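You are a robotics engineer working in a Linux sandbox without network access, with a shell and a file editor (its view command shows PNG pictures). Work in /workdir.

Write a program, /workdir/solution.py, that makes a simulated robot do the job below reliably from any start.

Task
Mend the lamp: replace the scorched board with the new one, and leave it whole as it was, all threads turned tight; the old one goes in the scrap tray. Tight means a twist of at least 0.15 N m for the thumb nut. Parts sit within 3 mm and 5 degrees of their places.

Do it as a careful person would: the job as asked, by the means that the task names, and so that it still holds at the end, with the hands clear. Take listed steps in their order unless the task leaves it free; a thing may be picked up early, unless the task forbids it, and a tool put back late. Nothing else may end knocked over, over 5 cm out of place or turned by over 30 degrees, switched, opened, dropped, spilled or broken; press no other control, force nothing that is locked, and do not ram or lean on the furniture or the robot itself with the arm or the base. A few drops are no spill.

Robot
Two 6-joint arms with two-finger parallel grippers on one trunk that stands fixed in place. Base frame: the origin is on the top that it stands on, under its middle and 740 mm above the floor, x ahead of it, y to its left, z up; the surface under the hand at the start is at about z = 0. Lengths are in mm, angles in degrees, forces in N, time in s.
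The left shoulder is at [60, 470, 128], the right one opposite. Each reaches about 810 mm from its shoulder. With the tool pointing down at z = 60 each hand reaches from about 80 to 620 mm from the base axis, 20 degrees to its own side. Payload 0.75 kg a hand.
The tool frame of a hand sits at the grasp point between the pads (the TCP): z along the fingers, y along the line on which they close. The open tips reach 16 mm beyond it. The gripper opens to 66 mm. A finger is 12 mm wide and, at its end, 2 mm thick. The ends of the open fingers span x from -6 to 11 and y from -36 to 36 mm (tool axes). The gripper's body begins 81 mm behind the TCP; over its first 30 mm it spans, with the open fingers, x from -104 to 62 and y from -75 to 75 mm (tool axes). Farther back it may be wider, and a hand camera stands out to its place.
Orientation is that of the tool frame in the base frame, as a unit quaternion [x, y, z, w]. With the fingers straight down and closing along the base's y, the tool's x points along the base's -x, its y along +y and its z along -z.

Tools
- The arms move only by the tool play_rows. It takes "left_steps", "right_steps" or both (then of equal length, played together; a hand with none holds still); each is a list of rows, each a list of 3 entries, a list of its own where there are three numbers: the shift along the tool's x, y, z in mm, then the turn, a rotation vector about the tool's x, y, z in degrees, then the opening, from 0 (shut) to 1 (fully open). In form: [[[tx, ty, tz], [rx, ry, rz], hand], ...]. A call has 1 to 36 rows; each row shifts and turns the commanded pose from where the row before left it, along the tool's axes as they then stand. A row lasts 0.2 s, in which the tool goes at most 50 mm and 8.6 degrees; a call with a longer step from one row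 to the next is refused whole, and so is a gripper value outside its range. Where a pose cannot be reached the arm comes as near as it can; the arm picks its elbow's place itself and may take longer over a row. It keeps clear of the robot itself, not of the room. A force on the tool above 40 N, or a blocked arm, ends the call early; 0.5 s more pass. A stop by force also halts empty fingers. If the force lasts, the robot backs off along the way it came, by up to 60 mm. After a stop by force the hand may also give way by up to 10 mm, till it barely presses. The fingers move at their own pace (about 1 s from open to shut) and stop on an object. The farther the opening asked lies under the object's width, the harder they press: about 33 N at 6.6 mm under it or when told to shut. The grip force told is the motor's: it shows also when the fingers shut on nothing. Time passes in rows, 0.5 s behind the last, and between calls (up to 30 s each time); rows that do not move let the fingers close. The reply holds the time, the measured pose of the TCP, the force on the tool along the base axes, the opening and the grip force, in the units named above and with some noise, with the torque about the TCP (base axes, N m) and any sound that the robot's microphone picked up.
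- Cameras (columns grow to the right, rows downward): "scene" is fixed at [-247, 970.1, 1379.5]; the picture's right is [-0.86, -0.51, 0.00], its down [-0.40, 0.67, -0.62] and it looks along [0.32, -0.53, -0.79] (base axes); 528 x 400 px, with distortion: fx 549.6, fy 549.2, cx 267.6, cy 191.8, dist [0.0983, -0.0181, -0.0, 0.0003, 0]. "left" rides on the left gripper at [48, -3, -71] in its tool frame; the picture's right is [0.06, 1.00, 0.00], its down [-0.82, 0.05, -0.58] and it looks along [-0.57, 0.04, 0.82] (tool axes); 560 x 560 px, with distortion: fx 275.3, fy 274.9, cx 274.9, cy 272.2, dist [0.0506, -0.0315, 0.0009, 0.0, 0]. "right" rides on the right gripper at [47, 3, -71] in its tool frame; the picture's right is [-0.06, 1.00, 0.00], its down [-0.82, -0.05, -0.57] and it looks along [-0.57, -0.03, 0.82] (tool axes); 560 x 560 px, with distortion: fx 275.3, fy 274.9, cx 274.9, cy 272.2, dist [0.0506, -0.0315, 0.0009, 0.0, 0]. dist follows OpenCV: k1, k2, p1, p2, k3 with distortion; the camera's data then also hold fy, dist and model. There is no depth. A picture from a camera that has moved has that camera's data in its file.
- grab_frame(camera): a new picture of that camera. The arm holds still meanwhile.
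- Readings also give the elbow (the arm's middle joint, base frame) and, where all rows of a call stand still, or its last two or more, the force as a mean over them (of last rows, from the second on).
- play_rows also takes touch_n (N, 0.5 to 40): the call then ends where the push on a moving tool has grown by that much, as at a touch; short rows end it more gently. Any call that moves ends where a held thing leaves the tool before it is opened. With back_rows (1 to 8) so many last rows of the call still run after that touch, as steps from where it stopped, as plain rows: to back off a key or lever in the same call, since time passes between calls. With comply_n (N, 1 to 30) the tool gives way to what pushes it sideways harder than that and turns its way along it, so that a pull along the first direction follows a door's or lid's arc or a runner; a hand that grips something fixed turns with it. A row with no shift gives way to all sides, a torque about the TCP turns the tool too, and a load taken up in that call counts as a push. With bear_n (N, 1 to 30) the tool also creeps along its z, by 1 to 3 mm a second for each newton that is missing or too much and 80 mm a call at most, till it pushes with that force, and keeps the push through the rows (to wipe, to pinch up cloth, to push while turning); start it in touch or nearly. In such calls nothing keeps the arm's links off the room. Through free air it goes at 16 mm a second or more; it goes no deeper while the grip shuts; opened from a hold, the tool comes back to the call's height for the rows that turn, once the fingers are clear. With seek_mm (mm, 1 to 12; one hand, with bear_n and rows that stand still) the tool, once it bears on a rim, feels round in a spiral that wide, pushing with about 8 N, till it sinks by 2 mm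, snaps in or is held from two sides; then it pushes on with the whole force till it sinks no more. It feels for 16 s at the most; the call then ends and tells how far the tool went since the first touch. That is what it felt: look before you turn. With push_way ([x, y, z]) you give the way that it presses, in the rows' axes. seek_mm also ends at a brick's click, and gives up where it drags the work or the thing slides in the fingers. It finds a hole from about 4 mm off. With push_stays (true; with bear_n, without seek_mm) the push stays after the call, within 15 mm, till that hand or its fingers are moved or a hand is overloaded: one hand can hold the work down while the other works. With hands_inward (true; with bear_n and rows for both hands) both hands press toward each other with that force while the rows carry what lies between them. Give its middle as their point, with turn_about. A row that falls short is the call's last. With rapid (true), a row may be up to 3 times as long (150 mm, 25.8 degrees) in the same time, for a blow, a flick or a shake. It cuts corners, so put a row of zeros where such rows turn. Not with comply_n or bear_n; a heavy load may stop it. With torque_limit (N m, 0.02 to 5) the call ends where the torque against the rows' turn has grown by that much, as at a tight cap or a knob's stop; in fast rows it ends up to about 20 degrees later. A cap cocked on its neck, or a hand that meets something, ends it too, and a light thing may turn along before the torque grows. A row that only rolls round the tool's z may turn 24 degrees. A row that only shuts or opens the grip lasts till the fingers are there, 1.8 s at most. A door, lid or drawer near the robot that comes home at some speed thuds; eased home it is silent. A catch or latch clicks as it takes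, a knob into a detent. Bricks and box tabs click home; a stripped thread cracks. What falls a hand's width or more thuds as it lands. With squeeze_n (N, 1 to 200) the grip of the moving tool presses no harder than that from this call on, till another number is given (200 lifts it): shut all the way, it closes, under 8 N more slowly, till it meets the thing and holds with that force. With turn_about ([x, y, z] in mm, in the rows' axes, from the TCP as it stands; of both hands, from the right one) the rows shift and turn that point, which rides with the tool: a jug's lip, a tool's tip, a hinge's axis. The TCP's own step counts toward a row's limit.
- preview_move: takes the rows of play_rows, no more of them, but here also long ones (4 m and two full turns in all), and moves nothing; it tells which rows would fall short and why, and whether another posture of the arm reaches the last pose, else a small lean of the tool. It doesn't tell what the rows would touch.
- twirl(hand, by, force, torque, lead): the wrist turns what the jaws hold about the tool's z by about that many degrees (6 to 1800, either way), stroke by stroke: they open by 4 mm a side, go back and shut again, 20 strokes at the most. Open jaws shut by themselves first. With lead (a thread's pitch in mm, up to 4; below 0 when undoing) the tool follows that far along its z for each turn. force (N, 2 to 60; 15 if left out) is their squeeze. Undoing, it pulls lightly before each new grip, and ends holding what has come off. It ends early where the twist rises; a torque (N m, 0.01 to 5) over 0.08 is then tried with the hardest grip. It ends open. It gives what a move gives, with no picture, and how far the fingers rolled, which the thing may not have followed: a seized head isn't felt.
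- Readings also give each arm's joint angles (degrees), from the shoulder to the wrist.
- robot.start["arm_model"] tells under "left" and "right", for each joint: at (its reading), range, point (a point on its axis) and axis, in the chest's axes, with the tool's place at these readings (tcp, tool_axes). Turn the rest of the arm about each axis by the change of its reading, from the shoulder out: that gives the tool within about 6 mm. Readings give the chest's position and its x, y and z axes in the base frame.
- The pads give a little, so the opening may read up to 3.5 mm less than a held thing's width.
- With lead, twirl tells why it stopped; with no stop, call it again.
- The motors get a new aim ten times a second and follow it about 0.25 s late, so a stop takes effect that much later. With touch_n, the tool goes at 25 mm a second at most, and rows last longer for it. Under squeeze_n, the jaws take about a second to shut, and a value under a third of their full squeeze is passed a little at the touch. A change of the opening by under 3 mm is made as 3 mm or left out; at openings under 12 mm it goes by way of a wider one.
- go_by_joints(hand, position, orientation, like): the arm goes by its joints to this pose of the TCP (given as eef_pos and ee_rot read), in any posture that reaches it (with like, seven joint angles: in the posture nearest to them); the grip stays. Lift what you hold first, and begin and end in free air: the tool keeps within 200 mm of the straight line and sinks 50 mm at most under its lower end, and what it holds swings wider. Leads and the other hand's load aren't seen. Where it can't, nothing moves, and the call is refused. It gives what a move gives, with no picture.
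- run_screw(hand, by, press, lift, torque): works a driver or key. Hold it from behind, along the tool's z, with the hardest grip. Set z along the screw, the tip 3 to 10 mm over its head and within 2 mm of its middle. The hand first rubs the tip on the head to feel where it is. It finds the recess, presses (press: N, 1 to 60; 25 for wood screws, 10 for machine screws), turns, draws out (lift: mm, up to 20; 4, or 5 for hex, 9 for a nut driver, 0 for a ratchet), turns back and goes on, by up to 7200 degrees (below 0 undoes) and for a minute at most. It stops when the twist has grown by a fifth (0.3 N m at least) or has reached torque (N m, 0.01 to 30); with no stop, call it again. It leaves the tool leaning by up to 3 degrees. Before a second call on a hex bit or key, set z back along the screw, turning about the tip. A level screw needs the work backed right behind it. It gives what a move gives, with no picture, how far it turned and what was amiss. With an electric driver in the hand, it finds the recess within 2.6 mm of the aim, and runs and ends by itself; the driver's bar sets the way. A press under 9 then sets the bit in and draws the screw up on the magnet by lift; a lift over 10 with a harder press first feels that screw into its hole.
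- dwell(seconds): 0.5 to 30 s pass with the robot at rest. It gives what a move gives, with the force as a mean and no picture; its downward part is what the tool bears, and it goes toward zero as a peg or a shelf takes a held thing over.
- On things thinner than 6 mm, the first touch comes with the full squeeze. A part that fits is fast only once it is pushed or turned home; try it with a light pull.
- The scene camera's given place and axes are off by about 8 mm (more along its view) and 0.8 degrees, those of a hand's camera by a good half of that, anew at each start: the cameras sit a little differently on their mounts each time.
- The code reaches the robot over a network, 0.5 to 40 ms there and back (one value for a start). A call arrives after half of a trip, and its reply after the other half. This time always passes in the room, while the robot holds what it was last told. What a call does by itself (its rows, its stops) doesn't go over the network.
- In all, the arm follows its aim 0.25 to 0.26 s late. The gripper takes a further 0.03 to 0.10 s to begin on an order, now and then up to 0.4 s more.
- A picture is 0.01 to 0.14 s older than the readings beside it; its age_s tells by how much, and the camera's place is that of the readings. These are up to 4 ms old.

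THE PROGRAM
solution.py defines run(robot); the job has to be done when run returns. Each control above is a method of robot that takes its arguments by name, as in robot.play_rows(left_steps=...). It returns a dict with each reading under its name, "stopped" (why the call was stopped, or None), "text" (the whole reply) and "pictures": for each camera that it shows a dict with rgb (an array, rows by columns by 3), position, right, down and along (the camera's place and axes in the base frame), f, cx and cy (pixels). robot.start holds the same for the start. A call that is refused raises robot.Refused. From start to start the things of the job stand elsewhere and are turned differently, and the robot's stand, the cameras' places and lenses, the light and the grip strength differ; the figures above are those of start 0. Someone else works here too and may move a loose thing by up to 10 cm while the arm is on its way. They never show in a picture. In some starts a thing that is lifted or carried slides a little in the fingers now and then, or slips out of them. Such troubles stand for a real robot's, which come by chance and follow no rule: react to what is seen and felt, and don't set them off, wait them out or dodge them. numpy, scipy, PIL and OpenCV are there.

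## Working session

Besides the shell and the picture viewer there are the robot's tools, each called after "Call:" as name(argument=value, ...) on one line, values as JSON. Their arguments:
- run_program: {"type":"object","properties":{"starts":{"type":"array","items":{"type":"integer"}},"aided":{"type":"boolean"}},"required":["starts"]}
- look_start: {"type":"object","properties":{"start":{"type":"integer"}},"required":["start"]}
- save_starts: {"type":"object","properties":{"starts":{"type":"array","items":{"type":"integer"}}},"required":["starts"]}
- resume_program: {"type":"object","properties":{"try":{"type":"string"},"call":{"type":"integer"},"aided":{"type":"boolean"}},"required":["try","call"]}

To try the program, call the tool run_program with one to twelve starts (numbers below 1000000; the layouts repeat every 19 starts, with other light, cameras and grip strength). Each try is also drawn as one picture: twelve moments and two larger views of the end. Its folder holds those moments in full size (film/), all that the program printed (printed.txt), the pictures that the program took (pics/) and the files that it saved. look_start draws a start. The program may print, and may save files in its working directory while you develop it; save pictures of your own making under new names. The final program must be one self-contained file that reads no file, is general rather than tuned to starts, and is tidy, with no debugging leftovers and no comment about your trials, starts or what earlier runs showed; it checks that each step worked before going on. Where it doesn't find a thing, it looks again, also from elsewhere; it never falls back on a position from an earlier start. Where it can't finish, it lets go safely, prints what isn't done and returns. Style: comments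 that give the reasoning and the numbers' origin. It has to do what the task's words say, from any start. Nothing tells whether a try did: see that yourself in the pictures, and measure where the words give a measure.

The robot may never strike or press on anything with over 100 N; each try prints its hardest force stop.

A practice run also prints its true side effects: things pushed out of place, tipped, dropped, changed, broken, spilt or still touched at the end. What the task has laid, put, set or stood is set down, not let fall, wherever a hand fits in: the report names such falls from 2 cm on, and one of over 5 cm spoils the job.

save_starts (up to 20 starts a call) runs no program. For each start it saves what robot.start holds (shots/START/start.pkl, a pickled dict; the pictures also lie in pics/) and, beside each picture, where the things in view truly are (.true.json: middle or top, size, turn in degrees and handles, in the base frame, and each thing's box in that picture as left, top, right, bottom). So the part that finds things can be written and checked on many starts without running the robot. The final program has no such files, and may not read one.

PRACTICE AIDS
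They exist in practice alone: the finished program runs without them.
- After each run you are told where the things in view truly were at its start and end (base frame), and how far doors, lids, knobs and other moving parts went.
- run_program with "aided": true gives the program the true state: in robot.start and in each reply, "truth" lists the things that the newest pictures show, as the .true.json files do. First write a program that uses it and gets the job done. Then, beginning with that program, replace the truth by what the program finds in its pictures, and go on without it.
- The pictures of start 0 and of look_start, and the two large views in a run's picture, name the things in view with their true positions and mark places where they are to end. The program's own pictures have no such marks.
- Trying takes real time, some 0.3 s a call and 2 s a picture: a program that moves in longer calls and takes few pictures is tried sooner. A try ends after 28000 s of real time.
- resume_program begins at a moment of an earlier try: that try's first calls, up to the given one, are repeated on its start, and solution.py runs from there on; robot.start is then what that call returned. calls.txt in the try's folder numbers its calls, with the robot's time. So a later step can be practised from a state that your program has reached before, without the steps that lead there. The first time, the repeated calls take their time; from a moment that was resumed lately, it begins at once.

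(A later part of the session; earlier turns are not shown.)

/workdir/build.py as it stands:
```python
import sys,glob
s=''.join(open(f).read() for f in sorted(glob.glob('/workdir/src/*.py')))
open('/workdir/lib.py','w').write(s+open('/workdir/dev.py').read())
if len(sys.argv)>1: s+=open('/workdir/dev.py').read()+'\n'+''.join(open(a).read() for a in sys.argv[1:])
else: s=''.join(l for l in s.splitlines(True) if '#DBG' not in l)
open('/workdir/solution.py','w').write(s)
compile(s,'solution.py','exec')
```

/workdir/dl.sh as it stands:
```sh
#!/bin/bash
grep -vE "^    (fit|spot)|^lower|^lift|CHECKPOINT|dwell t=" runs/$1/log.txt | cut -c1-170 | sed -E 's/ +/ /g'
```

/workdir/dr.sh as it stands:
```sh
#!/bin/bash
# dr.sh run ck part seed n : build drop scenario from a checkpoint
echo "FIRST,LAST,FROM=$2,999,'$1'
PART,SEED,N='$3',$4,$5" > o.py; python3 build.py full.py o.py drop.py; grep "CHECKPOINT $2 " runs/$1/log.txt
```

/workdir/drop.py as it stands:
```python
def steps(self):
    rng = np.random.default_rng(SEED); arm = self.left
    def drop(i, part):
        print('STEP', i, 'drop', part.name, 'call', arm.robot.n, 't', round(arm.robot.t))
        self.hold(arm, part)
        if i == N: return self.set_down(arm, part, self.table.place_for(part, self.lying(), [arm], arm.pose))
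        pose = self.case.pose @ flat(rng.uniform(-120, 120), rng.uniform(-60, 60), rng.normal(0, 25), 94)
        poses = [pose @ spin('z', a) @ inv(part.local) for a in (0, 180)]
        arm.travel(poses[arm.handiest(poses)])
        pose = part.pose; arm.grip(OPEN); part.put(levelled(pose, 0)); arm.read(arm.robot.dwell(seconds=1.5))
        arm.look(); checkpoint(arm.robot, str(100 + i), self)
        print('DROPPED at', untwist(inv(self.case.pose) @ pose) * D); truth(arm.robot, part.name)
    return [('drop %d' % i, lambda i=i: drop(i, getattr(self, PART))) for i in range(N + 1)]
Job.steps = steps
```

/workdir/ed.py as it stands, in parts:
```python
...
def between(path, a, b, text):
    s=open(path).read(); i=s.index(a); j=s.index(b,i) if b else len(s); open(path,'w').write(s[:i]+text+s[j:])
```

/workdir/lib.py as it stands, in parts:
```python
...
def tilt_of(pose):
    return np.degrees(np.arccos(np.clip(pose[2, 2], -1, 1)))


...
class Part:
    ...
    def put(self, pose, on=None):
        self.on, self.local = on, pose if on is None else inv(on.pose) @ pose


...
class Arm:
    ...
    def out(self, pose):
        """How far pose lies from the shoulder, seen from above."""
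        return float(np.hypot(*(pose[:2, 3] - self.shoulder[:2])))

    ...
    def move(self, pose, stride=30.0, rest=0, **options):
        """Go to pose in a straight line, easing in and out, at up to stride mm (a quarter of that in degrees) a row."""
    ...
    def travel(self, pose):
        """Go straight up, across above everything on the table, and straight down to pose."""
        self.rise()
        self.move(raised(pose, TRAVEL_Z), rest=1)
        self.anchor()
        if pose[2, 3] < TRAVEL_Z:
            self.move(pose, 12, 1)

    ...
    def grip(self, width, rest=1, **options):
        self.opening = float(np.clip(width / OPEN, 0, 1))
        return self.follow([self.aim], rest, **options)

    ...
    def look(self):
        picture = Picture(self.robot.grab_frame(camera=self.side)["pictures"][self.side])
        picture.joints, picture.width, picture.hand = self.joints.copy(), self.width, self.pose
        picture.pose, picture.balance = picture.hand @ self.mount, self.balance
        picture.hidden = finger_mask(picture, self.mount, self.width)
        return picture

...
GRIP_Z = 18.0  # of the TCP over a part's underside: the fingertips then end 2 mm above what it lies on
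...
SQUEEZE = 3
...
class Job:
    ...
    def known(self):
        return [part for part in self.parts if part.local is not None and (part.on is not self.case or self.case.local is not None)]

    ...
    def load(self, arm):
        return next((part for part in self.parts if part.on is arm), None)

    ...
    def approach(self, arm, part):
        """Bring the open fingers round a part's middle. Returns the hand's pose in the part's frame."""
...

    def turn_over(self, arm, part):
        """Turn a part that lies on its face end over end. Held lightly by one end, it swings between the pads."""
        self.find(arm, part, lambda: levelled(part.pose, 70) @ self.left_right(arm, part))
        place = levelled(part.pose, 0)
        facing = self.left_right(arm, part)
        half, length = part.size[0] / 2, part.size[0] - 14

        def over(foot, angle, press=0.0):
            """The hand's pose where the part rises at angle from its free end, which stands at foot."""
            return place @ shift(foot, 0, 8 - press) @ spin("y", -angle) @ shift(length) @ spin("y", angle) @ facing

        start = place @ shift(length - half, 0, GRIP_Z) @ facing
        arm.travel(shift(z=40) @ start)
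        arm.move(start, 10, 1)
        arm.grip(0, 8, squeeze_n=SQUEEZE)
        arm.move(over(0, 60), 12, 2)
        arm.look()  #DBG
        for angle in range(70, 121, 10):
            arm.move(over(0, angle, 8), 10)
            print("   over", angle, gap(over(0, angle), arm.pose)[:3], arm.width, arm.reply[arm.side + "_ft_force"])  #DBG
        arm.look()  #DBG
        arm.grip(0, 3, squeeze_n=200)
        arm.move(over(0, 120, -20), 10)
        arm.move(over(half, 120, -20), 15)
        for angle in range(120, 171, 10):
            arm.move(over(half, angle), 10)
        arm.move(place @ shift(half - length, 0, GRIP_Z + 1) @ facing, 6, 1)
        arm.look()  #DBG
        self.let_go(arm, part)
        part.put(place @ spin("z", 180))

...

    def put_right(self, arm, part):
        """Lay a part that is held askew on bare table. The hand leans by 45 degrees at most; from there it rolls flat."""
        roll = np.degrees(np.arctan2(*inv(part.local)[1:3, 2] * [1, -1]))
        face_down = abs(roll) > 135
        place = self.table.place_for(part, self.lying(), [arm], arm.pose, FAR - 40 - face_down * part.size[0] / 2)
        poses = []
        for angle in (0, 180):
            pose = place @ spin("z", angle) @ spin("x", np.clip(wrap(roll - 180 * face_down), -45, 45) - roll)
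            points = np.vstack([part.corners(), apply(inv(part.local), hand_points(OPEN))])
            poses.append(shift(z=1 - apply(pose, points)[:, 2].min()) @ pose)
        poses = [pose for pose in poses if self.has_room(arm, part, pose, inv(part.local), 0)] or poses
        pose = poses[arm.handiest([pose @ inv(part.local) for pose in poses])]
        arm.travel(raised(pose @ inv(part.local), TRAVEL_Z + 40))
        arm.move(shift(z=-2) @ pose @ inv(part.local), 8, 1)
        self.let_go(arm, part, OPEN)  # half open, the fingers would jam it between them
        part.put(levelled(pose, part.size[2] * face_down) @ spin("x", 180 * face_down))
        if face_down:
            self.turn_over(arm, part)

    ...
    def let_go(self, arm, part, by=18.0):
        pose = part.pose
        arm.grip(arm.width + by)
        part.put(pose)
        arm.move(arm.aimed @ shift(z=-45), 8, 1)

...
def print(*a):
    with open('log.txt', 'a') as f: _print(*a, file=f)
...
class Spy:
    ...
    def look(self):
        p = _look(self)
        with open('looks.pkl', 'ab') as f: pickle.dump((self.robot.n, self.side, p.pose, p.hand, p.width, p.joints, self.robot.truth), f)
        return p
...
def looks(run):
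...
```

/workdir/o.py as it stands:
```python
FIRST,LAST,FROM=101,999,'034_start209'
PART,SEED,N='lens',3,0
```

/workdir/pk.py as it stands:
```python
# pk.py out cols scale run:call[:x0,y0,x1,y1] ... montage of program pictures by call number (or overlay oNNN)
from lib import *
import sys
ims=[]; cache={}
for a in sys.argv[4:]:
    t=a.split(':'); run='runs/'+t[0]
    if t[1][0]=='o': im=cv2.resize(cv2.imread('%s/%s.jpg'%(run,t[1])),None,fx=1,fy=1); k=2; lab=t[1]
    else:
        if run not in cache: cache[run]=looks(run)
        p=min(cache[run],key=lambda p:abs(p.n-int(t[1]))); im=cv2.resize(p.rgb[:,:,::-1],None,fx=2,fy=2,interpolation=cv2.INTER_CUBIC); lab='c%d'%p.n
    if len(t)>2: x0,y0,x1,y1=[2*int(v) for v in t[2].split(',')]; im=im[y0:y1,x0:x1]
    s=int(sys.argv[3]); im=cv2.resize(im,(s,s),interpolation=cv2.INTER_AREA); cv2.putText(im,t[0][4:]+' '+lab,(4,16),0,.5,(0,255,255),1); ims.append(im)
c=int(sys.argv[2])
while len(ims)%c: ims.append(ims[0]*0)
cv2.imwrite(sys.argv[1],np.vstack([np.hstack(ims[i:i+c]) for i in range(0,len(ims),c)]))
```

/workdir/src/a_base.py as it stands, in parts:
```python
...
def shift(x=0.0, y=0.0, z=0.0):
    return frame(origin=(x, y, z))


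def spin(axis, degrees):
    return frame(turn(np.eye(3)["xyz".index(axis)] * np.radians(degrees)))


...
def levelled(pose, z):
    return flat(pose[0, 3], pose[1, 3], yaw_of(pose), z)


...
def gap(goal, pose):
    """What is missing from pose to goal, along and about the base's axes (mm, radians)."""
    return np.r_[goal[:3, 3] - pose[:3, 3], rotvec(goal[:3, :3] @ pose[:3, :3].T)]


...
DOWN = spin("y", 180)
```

View /workdir/v/a.png

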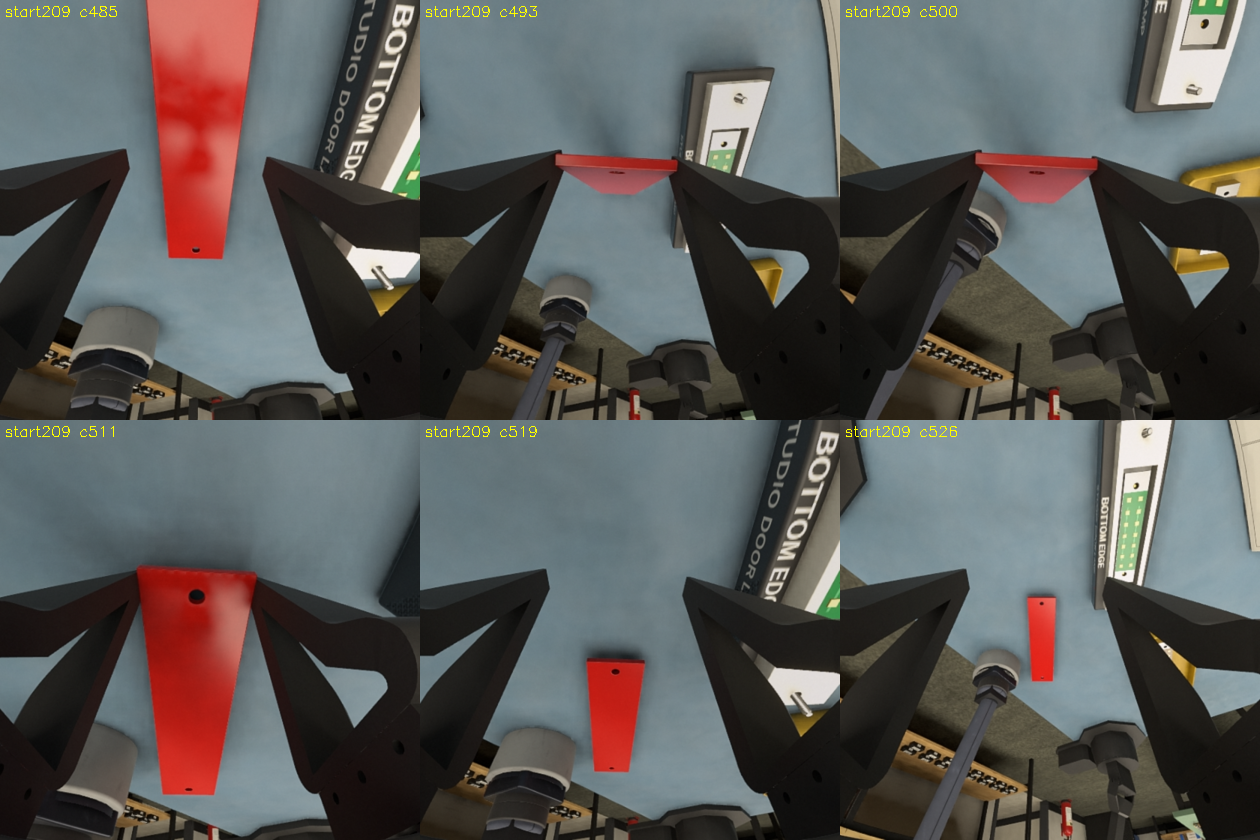

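```bash
cd /workdir && cat ed.py && python3 - <<'E'
from ed import *
between(F, '    def turn_over(self, arm, part):', '    def put_right(self, arm, part):', '''    def turn_over(self, arm, part):
        """Turn a part end over end. Held lightly by its far end it swings down; held hard it swings on with the hand."""
        self.approach(arm, part)
        place = max((levelled(part.pose, 0) @ spin("z", angle) for angle in (0, 180)), key=lambda pose: arm.out(pose @ shift(1)))
        length = part.size[0]

        def go(end, z, lean):
            arm.move(place @ shift(end * (length / 2 - 14), 0, z) @ spin("y", -lean) @ DOWN, 12, 2)

        arm.travel(place @ shift(length / 2 - 14, 0, GRIP_Z) @ DOWN)
        try:
            arm.grip(0, 8, squeeze_n=SQUEEZE)
            go(0, length + 20, -25)
            arm.look()  #DBG
        finally:
            arm.grip(0, 3, squeeze_n=200)
        for z, lean in ((length + 20, 45), (length / 2, 45), (GRIP_Z, 0)):
            go(-1, z, lean)
            print("   over", z, lean, gap(arm.aimed, arm.pose) * D, arm.width, arm.joints, arm.reply[arm.side + "_ft_force"])  #DBG
            arm.look()  #DBG
        self.let_go(arm, part)
        part.put(place)

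''')
E
./dr.sh 034_start209 101 lens 3 0; python3 -c "
import pickle;d=pickle.load(open('shots/100/start.pkl','rb'));print(d['arm_model']['left']['range'])"
```

```text
A,B,C,Dd,E,F=['/workdir/src/'+n for n in ('a_base.py','b_vision.py','c_parts.py','d_arm.py','e_table.py','f_job.py')]
def sub(path, a, b, n=1):
    s=open(path).read(); assert s.count(a)>=1, (path,a[:60]); assert n!=1 or s.count(a)==1,(path,a[:60],s.count(a)); open(path,'w').write(s.replace(a,b))
def between(path, a, b, text):
    s=open(path).read(); i=s.index(a); j=s.index(b,i) if b else len(s); open(path,'w').write(s[:i]+text+s[j:])
CHECKPOINT 101 call 447 t 613.0
[[-175.0, 175.0], [-104.0, 70.0], [0.0, 0.0], [2.0, 178.0], [-175.0, 175.0], [-105.0, 126.0], [-175.0, 175.0]]
```

Call:
resume_program(try="034_start209", call=447, aided=true)

```text
start 209: the program ran to its end; ended at 758 s after 90 calls; force stops 0; side effects: none; picture: runs/036_start209/film.png
truly, at the start (base frame, mm): lamp case middle [359.0, 108.0, 33.0], turned -120.0 degrees; new board middle [205.0, 326.0, 6.0], turned 113.0 degrees; lamp reflector middle [359.0, 108.0, 41.0], turned -120.0 degrees; lamp lens middle [359.0, 108.0, 57.0], turned -120.0 degrees; thumb nut middle [411.0, 197.0, 63.0], turned -120.0 degrees; thumb nut middle [306.0, 19.0, 63.0], turned -120.0 degrees; scrap tray top [315.0, -210.0, 4.0], turned -109.0 degrees; scrap tray middle [315.0, -210.0, 14.0], turned -109.0 degrees; leaflet middle [613.0, 164.0, 133.0], turned -91.0 degrees
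truly, at the end (base frame, mm): lamp case middle [356.0, 110.0, 33.0], turned -120.0 degrees; new board middle [356.0, 109.0, 38.0], turned 60.0 degrees; lamp reflector middle [356.0, 110.0, 41.0], turned -120.0 degrees; lamp lens middle [251.0, 170.0, 8.0], turned 53.0 degrees; thumb nut middle [330.0, 523.0, 8.0], turned -170.0 degrees; thumb nut middle [332.0, 453.0, 8.0], turned -179.0 degrees; scorched board middle [316.0, -209.0, 10.0], turned -109.0 degrees; scrap tray top [315.0, -210.0, 4.0], turned -109.0 degrees; scrap tray middle [315.0, -210.0, 14.0], turned -109.0 degrees; leaflet middle [613.0, 164.0, 133.0], turned -91.0 degrees
```

```bash
cd /workdir && cut -c1-200 runs/036_start209/log.txt; python3 - <<'E'
from lib import *
for p in looks('runs/036_start209')[:30]: print(p.n, p.file[-13:], p.hand[:3,3].round(0), round(tilt_of(p.hand@DOWN)), p.width)
E
```

```text
STEP 0 drop lens call 447 t 0
    fit 7 c452 lens 0.0 0 [-0.03 -0.   -0.01  0.    0.   -0.01] 0.25s
    spot 17 c455 lens 0.21 146 [259.1  145.18   2.13] 53.1 0.0 0.57s
    spot 27 c457 lens 0.2 144 [256.13 142.22   2.1 ] 53.1 0.0 0.56s
    spot 37 c459 lens 0.18 99 [258.08 144.26   0.44] 53.1 0.0 0.54s
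    fallen c459 lens 0.97 552 [257.71 144.02   6.32] 53.1 177.1 17.16s
    fit 502 c463 lens 0.84 161 [ 0.52  0.04 -0.13  2.74 -0.09  0.08] 0.39s
    fit 503 c469 lens 0.94 137 [-1.71 -0.19 -0.86  0.04  0.48 -0.  ] 0.03s
    fit 504 c471 lens 0.94 129 [-1.08 -0.31 -0.27 -0.16 -0.16  0.03] 0.03s
    fit 505 c488 lens 0.94 136 [ 0.34  1.26  0.23 -0.29  0.28  0.07] 0.03s
    fit 506 c490 lens 0.94 132 [-0.85 -0.17 -0.17  0.04 -0.13 -0.03] 0.02s
   over 250.0 45 [-0.76 -1.96  1.97 -0.38  0.09 -0.22] 51.5 [  19.67   -1.39   98.93   41.16   97.04 -108.98] [9.8, -2.5, 1.3]
   over 115.0 45 [-0.44 -0.74 -0.78 -0.08  0.14 -0.09] 51.5 [  19.78    7.22  115.3    42.19   78.58 -126.1 ] [2.7, 0.7, 3.7]
   over 18.0 0 [-0.39  0.38 -1.17  0.12 -0.16 -0.25] 51.5 [ 43.56   9.71 120.96  -1.02  49.72 -84.9 ] [2.2, -1.6, 4.4]
    fit 531 c512 lens 0.68 148 [-12.67   1.32   0.08  -0.    -0.03   0.14] 0.88s
    fit 538 c517 lens 0.68 157 [-0.09 -0.28 -0.26 -0.   -0.01  0.04] 0.25s
    fit 545 c519 lens 0.7 145 [ 0.25 -0.15  0.21  0.   -0.   -0.07] 0.18s
    fit 553 c525 lens 0.7 134 [ 0.25  0.13  0.27  0.28 -0.23  0.04] 0.17s
    fit 561 c530 lens 0.7 132 [ 0.    0.01 -0.    0.16  0.    0.  ] 0.15s
    fit 569 c532 lens 0.7 136 [-0.01  0.    0.02  0.03  0.01 -0.01] 0.19s
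lower lens 6 [6.24 6.21] [ 0.45  0.   -0.22  0.16  0.23  0.02]
    fit 577 c534 lens 0.7 135 [ 0.02 -0.    0.01 -0.02 -0.21  0.01] 0.20s
lower lens -1.5 [-0.12  0.67] [-0.07  0.66 -0.27  0.45  0.19  0.17]
    fit 584 c537 lens 0.67 153 [ 0.3   0.36 -0.04 -0.01 -0.01 -0.17] 0.24s
The lamp is mended.
END call 537 t 758.4
452 /502_left.png [300. 114. 102.] 0 66.0
455 /505_left.png [264. 168. 264.] 5 66.0
457 /507_left.png [245. 123. 268.] 5 66.0
459 /509_left.png [311. 167. 267.] 5 66.0
463 /514_left.png [257. 144. 101.] 0 66.0
469 /520_left.png [257. 145.  67.] 0 66.0
471 /522_left.png [257. 143.  18.] 0 66.0
488 /540_left.png [240. 160.  68.] 0 66.0
490 /542_left.png [241. 160.  19.] 0 66.0
497 /549_left.png [240. 159. 249.] 25 52.1
500 /552_left.png [302. 241. 248.] 45 51.5
502 /554_left.png [302. 240. 116.] 45 51.5
504 /556_left.png [302. 239.  19.] 0 51.5
512 /565_left.png [241. 159.  68.] 0 66.0
517 /570_left.png [249. 168.  68.] 0 66.0
519 /572_left.png [250. 167.  18.] 0 66.0
525 /578_left.png [248. 168.  56.] 1 51.2
530 /583_left.png [249. 170.  49.] 1 51.2
532 /585_left.png [249. 170.  24.] 1 51.2
534 /587_left.png [250. 169.  18.] 0 51.2
537 /590_left.png [250. 170.  61.] 1 66.0
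```

```bash
cd /workdir; ./dr.sh 030_start209 6 new 4 12
```

```text
CHECKPOINT 6 call 312 t 443.9
```

Call:
resume_program(try="030_start209", call=312, aided=true)

```text
start 209: the program ran to its end; ended at 739 s after 202 calls; force stops 0; side effects: none; picture: runs/037_start209/film.png
truly, at the start (base frame, mm): lamp case middle [359.0, 108.0, 33.0], turned -120.0 degrees; new board middle [205.0, 326.0, 6.0], turned 113.0 degrees; lamp reflector middle [359.0, 108.0, 41.0], turned -120.0 degrees; lamp lens middle [359.0, 108.0, 57.0], turned -120.0 degrees; thumb nut middle [411.0, 197.0, 63.0], turned -120.0 degrees; thumb nut middle [306.0, 19.0, 63.0], turned -120.0 degrees; scrap tray top [315.0, -210.0, 4.0], turned -109.0 degrees; scrap tray middle [315.0, -210.0, 14.0], turned -109.0 degrees; leaflet middle [613.0, 164.0, 133.0], turned -91.0 degrees
truly, at the end (base frame, mm): lamp case middle [356.0, 110.0, 33.0], turned -120.0 degrees; new board middle [321.0, 4.0, 49.0], turned 86.0 degrees; lamp reflector middle [281.0, 373.0, 9.0], turned -60.0 degrees; lamp lens middle [451.0, 474.0, 8.0], turned 60.0 degrees; thumb nut middle [330.0, 523.0, 8.0], turned -170.0 degrees; thumb nut middle [332.0, 453.0, 8.0], turned -179.0 degrees; scorched board middle [316.0, -209.0, 10.0], turned -109.0 degrees; scrap tray top [315.0, -210.0, 4.0], turned -109.0 degrees; scrap tray middle [315.0, -210.0, 14.0], turned -109.0 degrees
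```

```bash
cd /workdir && ./dl.sh 037_start209; python3 - <<'E'
from lib import *
print([(p.n, int(p.hand[2,3])) for p in looks('runs/037_start209')[:50]])
E
```

```text
STEP 0 drop new board call 312 t 0
DROPPED at [106.19 1.17 92.44 -0.13 0.38 41.59]
 truth new board [321.0, 4.0, 49.0] 86.0 87 
STEP 1 drop new board call 332 t 468
 fallen c344 new board 0.4 316 [ 311.23 -171.01 36.72] 70.7 30.5 4.11s
 truth new board [321.0, 4.0, 49.0] 86.0 87 
Could not drop 1: the new board is not to be seen.
STEP 1 drop new board call 362 t 510
 fallen c374 new board 0.39 498 [ 320.8 -151.9 59.21] 70.7 15.0 4.34s
 truth new board [321.0, 4.0, 49.0] 86.0 87 
Could not drop 1: the new board is not to be seen.
STEP 1 drop new board call 392 t 556
 fallen c404 new board 0.39 494 [ 320.85 -151.32 59.73] 70.7 15.0 4.52s
 truth new board [321.0, 4.0, 49.0] 86.0 87 
Could not drop 1: the new board is not to be seen.
STEP 1 drop new board call 422 t 600
 fallen c434 new board 0.51 223 [ 318.98 -157.12 59.11] 72.5 166.4 4.31s
 truth new board [321.0, 4.0, 49.0] 86.0 87 
Could not drop 1: the new board is not to be seen.
STEP 1 drop new board call 452 t 645
 fallen c464 new board 0.44 607 [ 290.86 -129.69 72.77] 70.7 0.6 4.43s
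 truth new board [321.0, 4.0, 49.0] 86.0 87 
Could not drop 1: the new board is not to be seen.
STEP 1 drop new board call 482 t 690
 fallen c494 new board 0.38 497 [ 320.46 -150.81 59.72] 70.9 14.6 4.66s
 truth new board [321.0, 4.0, 49.0] 86.0 87 
Could not drop 1: the new board is not to be seen.
Not done: drop 1; drop 2; drop 3; drop 4; drop 5; drop 6; drop 7; drop 8; drop 9; drop 10; drop 11; drop 12.
END call 514 t 739.1
[(317, 67), (319, 16), (325, 56), (332, 110), (337, 98), (340, 252), (342, 258), (344, 258), (346, 342), (348, 338), (350, 320), (352, 319), (354, 320), (356, 319), (358, 339), (367, 98), (370, 250), (372, 258), (374, 258), (376, 340), (378, 339), (380, 320), (382, 319), (384, 321), (386, 319), (388, 339), (397, 98), (400, 252), (402, 258), (404, 258), (406, 341), (408, 339), (410, 320), (412, 320), (414, 319), (416, 319), (418, 340), (427, 98), (430, 251), (432, 258), (434, 257), (436, 342), (438, 339), (440, 319), (442, 319), (444, 320), (446, 319), (448, 340), (457, 97), (460, 251)]
```

```bash
cd /workdir && python3 pk.py v/a.png 2 560 037_start209:337 037_start209:340 037_start209:342 037_start209:344; sed -n 1,30p runs/037_start209/log.txt | cut -c1-150; cat t25.py; grep -n "def find_patch" -A32 src/b_vision.py; grep -n "^def is_" -A6 src/b_vision.py
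```

```text
STEP 0 drop new board call 312 t 0
    fit 1 c317 new board 0.99 228 [-0.14 -0.54 -1.02  0.   -0.   -0.13] 0.01s
    fit 2 c319 new board 0.99 215 [ 0.05 -0.26  0.36  0.01 -0.05 -0.07] 0.01s
    fit 3 c325 new board 0.99 198 [-0.15  0.51  0.11 -0.22  0.07  0.11] 0.01s
CHECKPOINT 100 call 332 t 468.4
DROPPED at [106.19   1.17  92.44  -0.13   0.38  41.59]
   truth new board [321.0, 4.0, 49.0] 86.0 87 
STEP 1 drop new board call 332 t 468
    fit 10 c337 new board 0.03 6 [-0.87  1.41 -0.36 -0.    0.   -0.42] 0.08s
    fallen c344 new board 0.4 316 [ 311.23 -171.01   36.72] 70.7 30.5 4.11s
   truth new board [321.0, 4.0, 49.0] 86.0 87 
Could not drop 1: the new board is not to be seen.
STEP 1 drop new board call 362 t 510
    fit 243 c367 new board 0.03 7 [-0.13  0.83 -0.17 -0.    0.   -0.26] 0.09s
    fallen c374 new board 0.39 498 [ 320.8  -151.9    59.21] 70.7 15.0 4.34s
   truth new board [321.0, 4.0, 49.0] 86.0 87 
Could not drop 1: the new board is not to be seen.
STEP 1 drop new board call 392 t 556
    fit 476 c397 new board 0.02 5 [ 0.09  0.89 -0.05 -0.   -0.   -0.56] 0.08s
    fallen c404 new board 0.39 494 [ 320.85 -151.32   59.73] 70.7 15.0 4.52s
   truth new board [321.0, 4.0, 49.0] 86.0 87 
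Could not drop 1: the new board is not to be seen.
STEP 1 drop new board call 422 t 600
    fit 709 c427 new board 0.02 5 [ 0.9   0.26  0.03 -0.   -0.   -0.16] 0.08s
    fallen c434 new board 0.51 223 [ 318.98 -157.12   59.11] 72.5 166.4 4.31s
   truth new board [321.0, 4.0, 49.0] 86.0 87 
Could not drop 1: the new board is not to be seen.
STEP 1 drop new board call 452 t 645
    fit 942 c457 new board 0.02 4 [ 0.58  0.57  0.23  0.   -0.   -0.51] 0.08s
    fallen c464 new board 0.44 607 [ 290.86 -129.69   72.77] 70.7 0.6 4.43s
# t25.py run ck part lastcall... : offline spot_fallen on the three pictures ending at lastcall
from lib import *
import sys
class R: n=0
run='runs/'+sys.argv[1]; job=restore(R(),run+'/ck_%s.pkl'%sys.argv[2]); job.left.robot=R()
L=looks(run); part=getattr(job,sys.argv[3]); ims=[]
for n in map(int,sys.argv[4:]):
    P=[p for p in L if p.n<=n][-3:]
    tr=[t for p in P for t in p.truth if 'centre' in t and part.name in t['name']][-1]
    part.put(flat(*apply(P[0].pose,(0,0,0))[:2],0)); part.put(flat(tr['centre'][0]+20,tr['centre'][1]-20,0)); t=time.time()
    f=job.spot_fallen(P,part); part.put(f.pose); print(n,round(f.share,2),f.count,apply(f.pose,(0,0,part.size[2]/2)),round(yaw_of(f.pose)),round(np.degrees(np.arccos(f.pose[2,2]))),'truth',tr['centre'],tr['yaw'],tr['tilt'],'%.1fs'%(time.time()-t))
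    g=job.grips(job.left,part,part.pose); print('   grips',len(g), g and (g[0][:3,3],round(tilt_of(g[0])),round(tilt_of(f.pose@g[0]))))
    ims.append(np.hstack([overlay(p,inv(p.pose)@f.pose,part.edges_askew)[:760,200:1000] for p in P]))
cv2.imwrite('v/a.png',cv2.resize(np.vstack(ims),None,fx=.6,fy=.6,interpolation=cv2.INTER_AREA))
228:def find_patch(picture, colour, boxes, around, span, yaws, covers):
229-    """Where a level patch of one colour, shaped like the boxes from above, lies within span of the pose around.
230-
231-    Returns the pose and a score: 1 where all of it is seen in that colour and none of its surroundings."""
232-    half = np.max([np.abs(centre) + half for centre, half in boxes], 0)[:2]
233-    step = float(np.clip(half[1] / 5, 2, 4))
234-    rgb, known, points = from_above(picture, around, [span + half[0] + 12] * 2, step)
235-    known[known] = ~covered(picture.pose[:3, 3], points[known], covers, 2.0, True)
236-    suits = colour(*np.moveaxis(rgb, -1, 0))
237-    coloured, other = (known & suits).astype(np.float32), (known & ~suits).astype(np.float32)
238-    radius = int(np.linalg.norm(half + 12) / step)
239-    x, y = np.meshgrid(*[np.arange(-radius, radius + 1) * step] * 2)
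240-    far = np.linalg.norm(points[..., :2] - around[:2, 3], axis=-1) > span
241-    best = (around, -1.0)
242-    for yaw in yaws:
243-        own = apply(spin("z", -yaw), np.stack([x, y, 0 * x], -1))
244-        out = np.min([(abs(own - centre) - half)[..., :2].max(-1) for centre, half in boxes], 0)
245-        inside, rim = (out <= 0).astype(np.float32), ((out > 0) & (out < 12)).astype(np.float32)
246-        score = (cv2.filter2D(coloured, -1, inside - rim, borderType=cv2.BORDER_CONSTANT)
247-                 - 0.5 * cv2.filter2D(other, -1, inside, borderType=cv2.BORDER_CONSTANT)) / inside.sum()
248-        score[far] = -1
249-        at = np.unravel_index(np.argmax(score), score.shape)
250-        if score[at] > best[1]:
251-            best = (frame(around[:3, :3], points[at]) @ spin("z", yaw), float(score[at]))
252-    return best
204:def is_table(r, g, b):
205-    return (r < 0.925 * g) & (b > 0.98 * g) & (g > 40)
206-
207-
208:def is_other(r, g, b):
209-    return ~is_table(r, g, b)
210-
211-
212:def is_red(r, g, b):
213-    return (r - g > 0.16 * r + 6) & (g - b < 0.6 * (r - g))
214-
215-
216:def is_green(r, g, b):
217-    return (g - r > 0.1 * g + 3) & (g - b > 0.1 * g + 3)
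218-
219-
220:def is_yellow(r, g, b):
221-    return (g - b > 0.3 * r + 6) & (r > g)
222-
223-
224:def is_white(r, g, b):
225-    return (r > 0.925 * g) & (b > 0.8 * r) & (g > 120)
226-
227-
228-def find_patch(picture, colour, boxes, around, span, yaws, covers):
229-    """Where a level patch of one colour, shaped like the boxes from above, lies within span of the pose around.
230-
```

View /workdir/v/a.png

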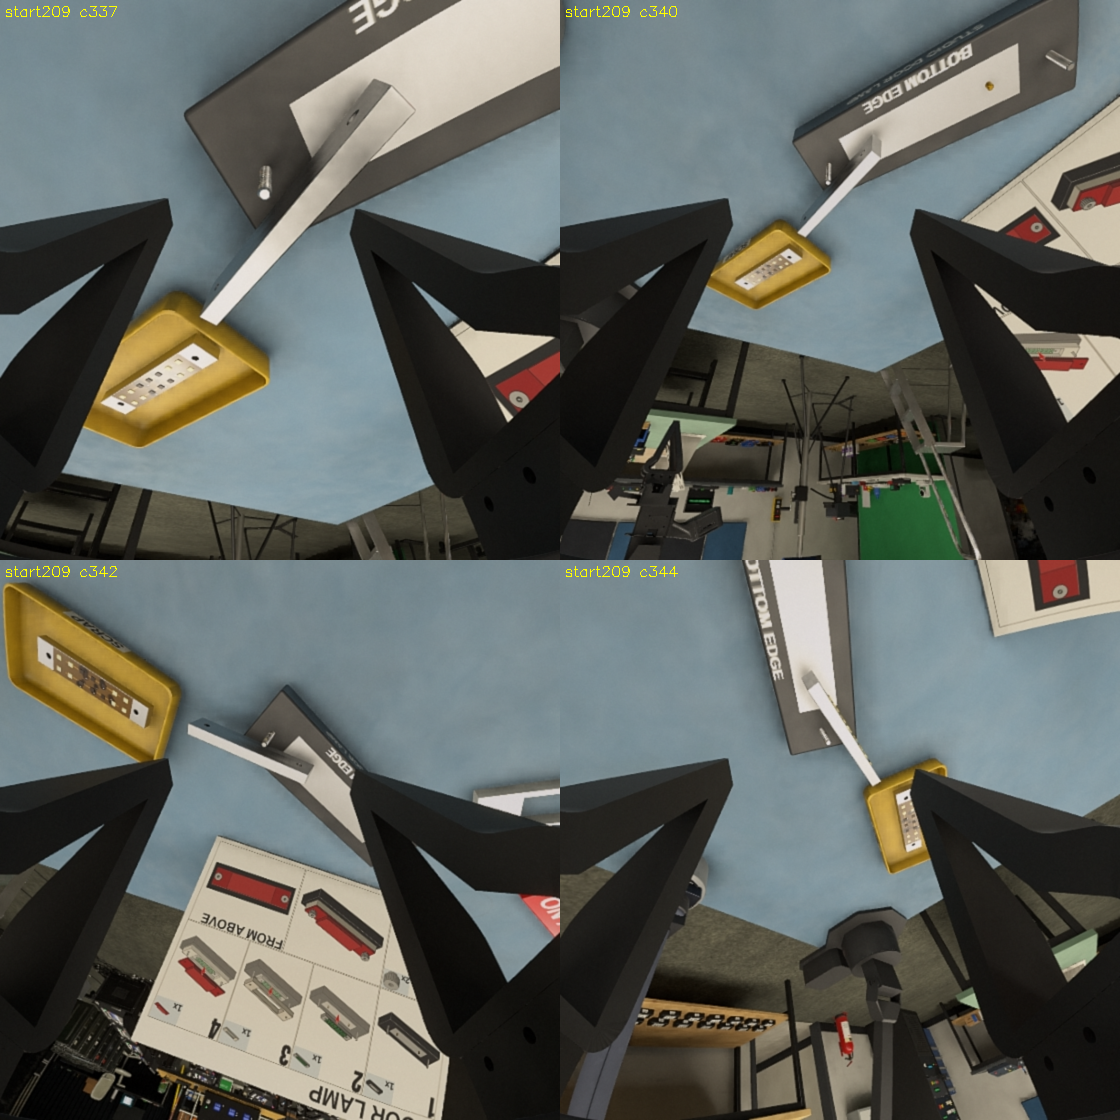

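```bash
cd /workdir && python3 - <<'E'
from ed import *
between(F, '        others = [(other.pose, other.boxes) for other in self.known() if other is not part]\n        whole', '                middle, score = find_patch', '''        others = [(other.pose, other.boxes + other.patch) for other in self.known() if other is not part]
        face, side = ([((0, 0, 0), part.size[axes] / 2)] for axes in ([0, 1, 2], [0, 2, 1]))
        pale = is_white if part.colour is is_green else part.colour
        fits = []
        for picture, z in itertools.product(pictures, (15, 50)):
            for colour, boxes, covers in ((part.colour, part.patch, []), (pale, side, []), (is_other, face, others)):
''')
E
python3 build.py full.py o.py drop.py; python3 t25.py 037_start209 100 new 344 374 404
```

```text
344 0.48 215 [336.62 -10.33  26.98] 86 61 truth [321.0, 4.0, 49.0] 86.0 87 9.0s
   grips 1 (array([-15.,  20.,   6.]), 90, 150)
374 0.54 252 [335.93 -22.8   24.01] 86 59 truth [321.0, 4.0, 49.0] 86.0 87 8.6s
   grips 2 (array([-15.,  20.,   6.]), 90, 148)
404 0.55 250 [335.87 -20.07  25.58] 86 60 truth [321.0, 4.0, 49.0] 86.0 87 8.5s
   grips 2 (array([-15.,  20.,   6.]), 90, 149)
```

```bash
cd /workdir && sed -n 60,203p src/b_vision.py
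```

```text
def ring(centre, radius, sense, count=20):
    angle = (np.arange(count) + 0.5) * 2 * np.pi / count
    outward = np.c_[np.cos(angle), np.sin(angle), 0 * angle]
    return edge_rows(np.array(centre) + radius * outward, np.cross([0, 0, 1], outward), outward, sense)


def outline(box, eye, sense, rounding=0.0, pitch=3.0):
    """The silhouette of a box (centre, half sizes) with rounded edges, as seen from eye."""
    centre, core = np.array(box[0], float), np.array(box[1], float) - rounding
    rows = [np.zeros((0, 12))]
    for a in range(3):
        along, b, c = np.eye(3)[a], (a + 1) % 3, (a + 2) % 3
        for side_b, side_c in ((-1, -1), (-1, 1), (1, -1), (1, 1)):
            middle = centre + np.eye(3)[b] * side_b * core[b] + np.eye(3)[c] * side_c * core[c]
            sight = (eye - middle) * (1 - along)
            lean = min(1.0, rounding / np.linalg.norm(sight))
            for hand in (-1, 1):
                outward = hand * np.cross(along, unit(sight)) * np.sqrt(1 - lean ** 2) + unit(sight) * lean
                if outward[b] * side_b > 0 and outward[c] * side_c > 0:
                    at = middle + rounding * outward
                    rows.append(line(at - along * core[a], at + along * core[a], outward, sense, pitch))
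    return np.vstack(rows)


def crosses(eye, points, box, margin=0.0, beyond=False):
    """Whether the sight lines to points meet a box on their way (or, with beyond, anywhere)."""
    sight = points - eye
    sight = np.where(abs(sight) < 1e-9, 1e-9, sight)
    half = np.array(box[1]) + margin
    near, far = (box[0] - half - eye) / sight, (box[0] + half - eye) / sight
    enter, leave = np.minimum(near, far).max(1), np.maximum(near, far).min(1)
    return (enter < leave) & (leave > 0) & (beyond | (enter < 1))


def covered(eye, points, covers, margin, beyond=False):
    """Which points lie behind any of the covers, each a pose and its boxes."""
    hidden = np.zeros(len(points), bool)
    for pose, boxes in covers:
        for box in boxes:
            hidden |= crosses(apply(inv(pose), eye), apply(inv(pose), points), box, margin, beyond)
    return hidden


def measure_edges(picture, pose, edges, reach):
    """Look across each visible model edge, reach pixels to either side, for the colour step that suits it.

    Returns those edges, the pixels found, the normals in the picture and a weight from 0 to 1."""
    pixels, ok = picture.shows(apply(pose, edges[:, :3]))
    edges, pixels = edges[ok], pixels[ok]
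    if len(edges) == 0:
        return edges, pixels, pixels, np.zeros(0)
    tangent = unit(picture.pixel(apply(pose, edges[:, :3] + 0.1 * edges[:, 3:6])) - pixels)
    normal = tangent[:, ::-1] * [1, -1]
    outward = picture.pixel(apply(pose, edges[:, :3] + 0.1 * edges[:, 6:9])) - pixels
    normal *= np.where((outward * normal).sum(1) < 0, -1, 1)[:, None]
    steps = np.arange(-reach - 1, reach + 1.01, 0.5)
    across = pixels[:, None] + steps[None, :, None] * normal[:, None]
    profile = sum(picture.sample(across + k * tangent[:, None]) for k in (-1.2, 0, 1.2)) / 3
    slope, steps = profile[:, :-2] - profile[:, 2:], steps[1:-1]
    sense = edges[:, 9:12]
    score = np.where(sense.any(1)[:, None], np.einsum("nmc,nc->nm", slope, sense),
                     np.linalg.norm(slope, axis=2) / np.sqrt(3))
    peak = np.zeros(score.shape, bool)
    peak[:, 1:-1] = (score[:, 1:-1] >= score[:, :-2]) & (score[:, 1:-1] > score[:, 2:])
    merit = np.sqrt(np.maximum(score, 0)) * np.exp(-0.5 * (steps / (0.8 * reach)) ** 2)
    best = np.clip(np.argmax(np.where(peak, merit, -1), 1), 1, len(steps) - 2)
    each = np.arange(len(edges))
    left, top, right = score[each, best - 1], score[each, best], score[each, best + 1]
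    offset = steps[best] + 0.25 * np.clip((left - right) / np.minimum(left - 2 * top + right, -1e-6), -1, 1)
    # Grain makes steps of about 2 grey levels per pixel; from 12 on an edge counts fully.
    weight = np.where(peak[each, best], np.clip((top - 2) / 10, 0, 1), 0)
    return edges, pixels + offset[:, None] * normal, normal, weight


GOOD, SURE = 0.6, 0.85  # a fit is believed from the first share on; in clear view true ones pass the second


class Fit:
    """A fitted pose, the share of its edges that the pictures bear out, and how firmly they pin it."""

    def __init__(self, pose, share=0.0, count=0, firmness=np.zeros((6, 6))):
        self.pose, self.share, self.count, self.firmness = pose, share, count, firmness

    def __lt__(self, other):
        return self.share * self.count < other.share * other.count


def fit_pose(sights, guess, sigma, reaches=(10, 6, 3, 2, 2), start=None):
    """Lay a body's model edges on those in pictures.

    sights: (picture, the camera's pose, edges as a function of the eye in the body's frame).
    sigma says how far the body may lie off the guess: mm along and degrees about its own axes."""
    prior = np.diag(1 / (sigma * TO_RADIANS) ** 2)
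    pose = guess if start is None else start
    for reach in reaches:
        found = []
        for picture, camera, edges in sights:
            seen = inv(camera) @ pose
            found.append(measure_edges(picture, seen, edges(inv(seen)[:3, 3]), reach))
        weight = np.concatenate([f[3] for f in found])
        if len(weight) < 8:
            return Fit(pose)

        def misses(at):
            return np.concatenate([((pixels - picture.pixel(apply(inv(camera) @ at, rows[:, :3]))) * normal).sum(1)
                                   for (picture, camera, _), (rows, pixels, normal, _) in zip(sights, found)])

        miss = misses(pose)
        slopes = np.stack([(miss - misses(pose @ twist(np.eye(6)[k] * step))) / step
                           for k, step in enumerate([1e-2] * 3 + [1e-4] * 3)], 1)
        for round_ in range(4):
            scale = max(0.5, reach / (2 + round_))
            trust = weight / (1 + (miss / scale) ** 2) ** 2 / (2 * scale) ** 2
            firmness = slopes.T @ (slopes * trust[:, None])
            pull = slopes.T @ (trust * miss) + prior @ untwist(inv(pose) @ guess)
            pose = pose @ twist(np.linalg.solve(firmness + prior, pull))
            miss = misses(pose)
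    # Play between parts and glare on white ones put an edge up to 0.9 mm off: 1 to 2 pixels, by its distance.
    # A long part still matches most of its edges when it is off lengthwise, so x and y are judged apart.
    good = (abs(miss) < np.clip(0.9 * np.linalg.norm(slopes[:, :3], axis=1), 1, 2)) & (weight > 0.25)
    bearing = 1 - np.vstack([f[0] for f in found])[:, 3:5] ** 2
    return Fit(pose, float((good @ bearing / (bearing.sum(0) + 1)).min()), int((good & (abs(miss) < 1)).sum()), firmness)


def from_above(picture, pose, half, step):
    """The picture as it lies on the xy plane of pose: balanced colours, where they are known, and the points."""
    x, y = np.meshgrid(np.arange(-half[0], half[0] + step / 2, step), np.arange(-half[1], half[1] + step / 2, step))
    points = apply(pose, np.stack([x, y, 0 * x], -1))
    pixels, known = picture.shows(apply(inv(picture.pose), points))
    return picture.sample(pixels) * picture.balance, known, points


# Each camera's brightness and cast are balanced so that the blue-grey table top reads as this.
TABLE_RGB = np.array([128.0, 150.0, 160.0])


def balance_of(picture):
    """The gains for a camera, from what is bluish in its picture: under any cast, only the table is."""
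    colours = picture.smooth[:picture.size[1] // 2].reshape(-1, 3)
    table = colours[(colours[:, 2] > 1.1 * colours[:, 0]) & (colours[:, 1] > 60)]
    return TABLE_RGB / np.median(table, 0) if len(table) > 0.05 * len(colours) else np.ones(3)
```

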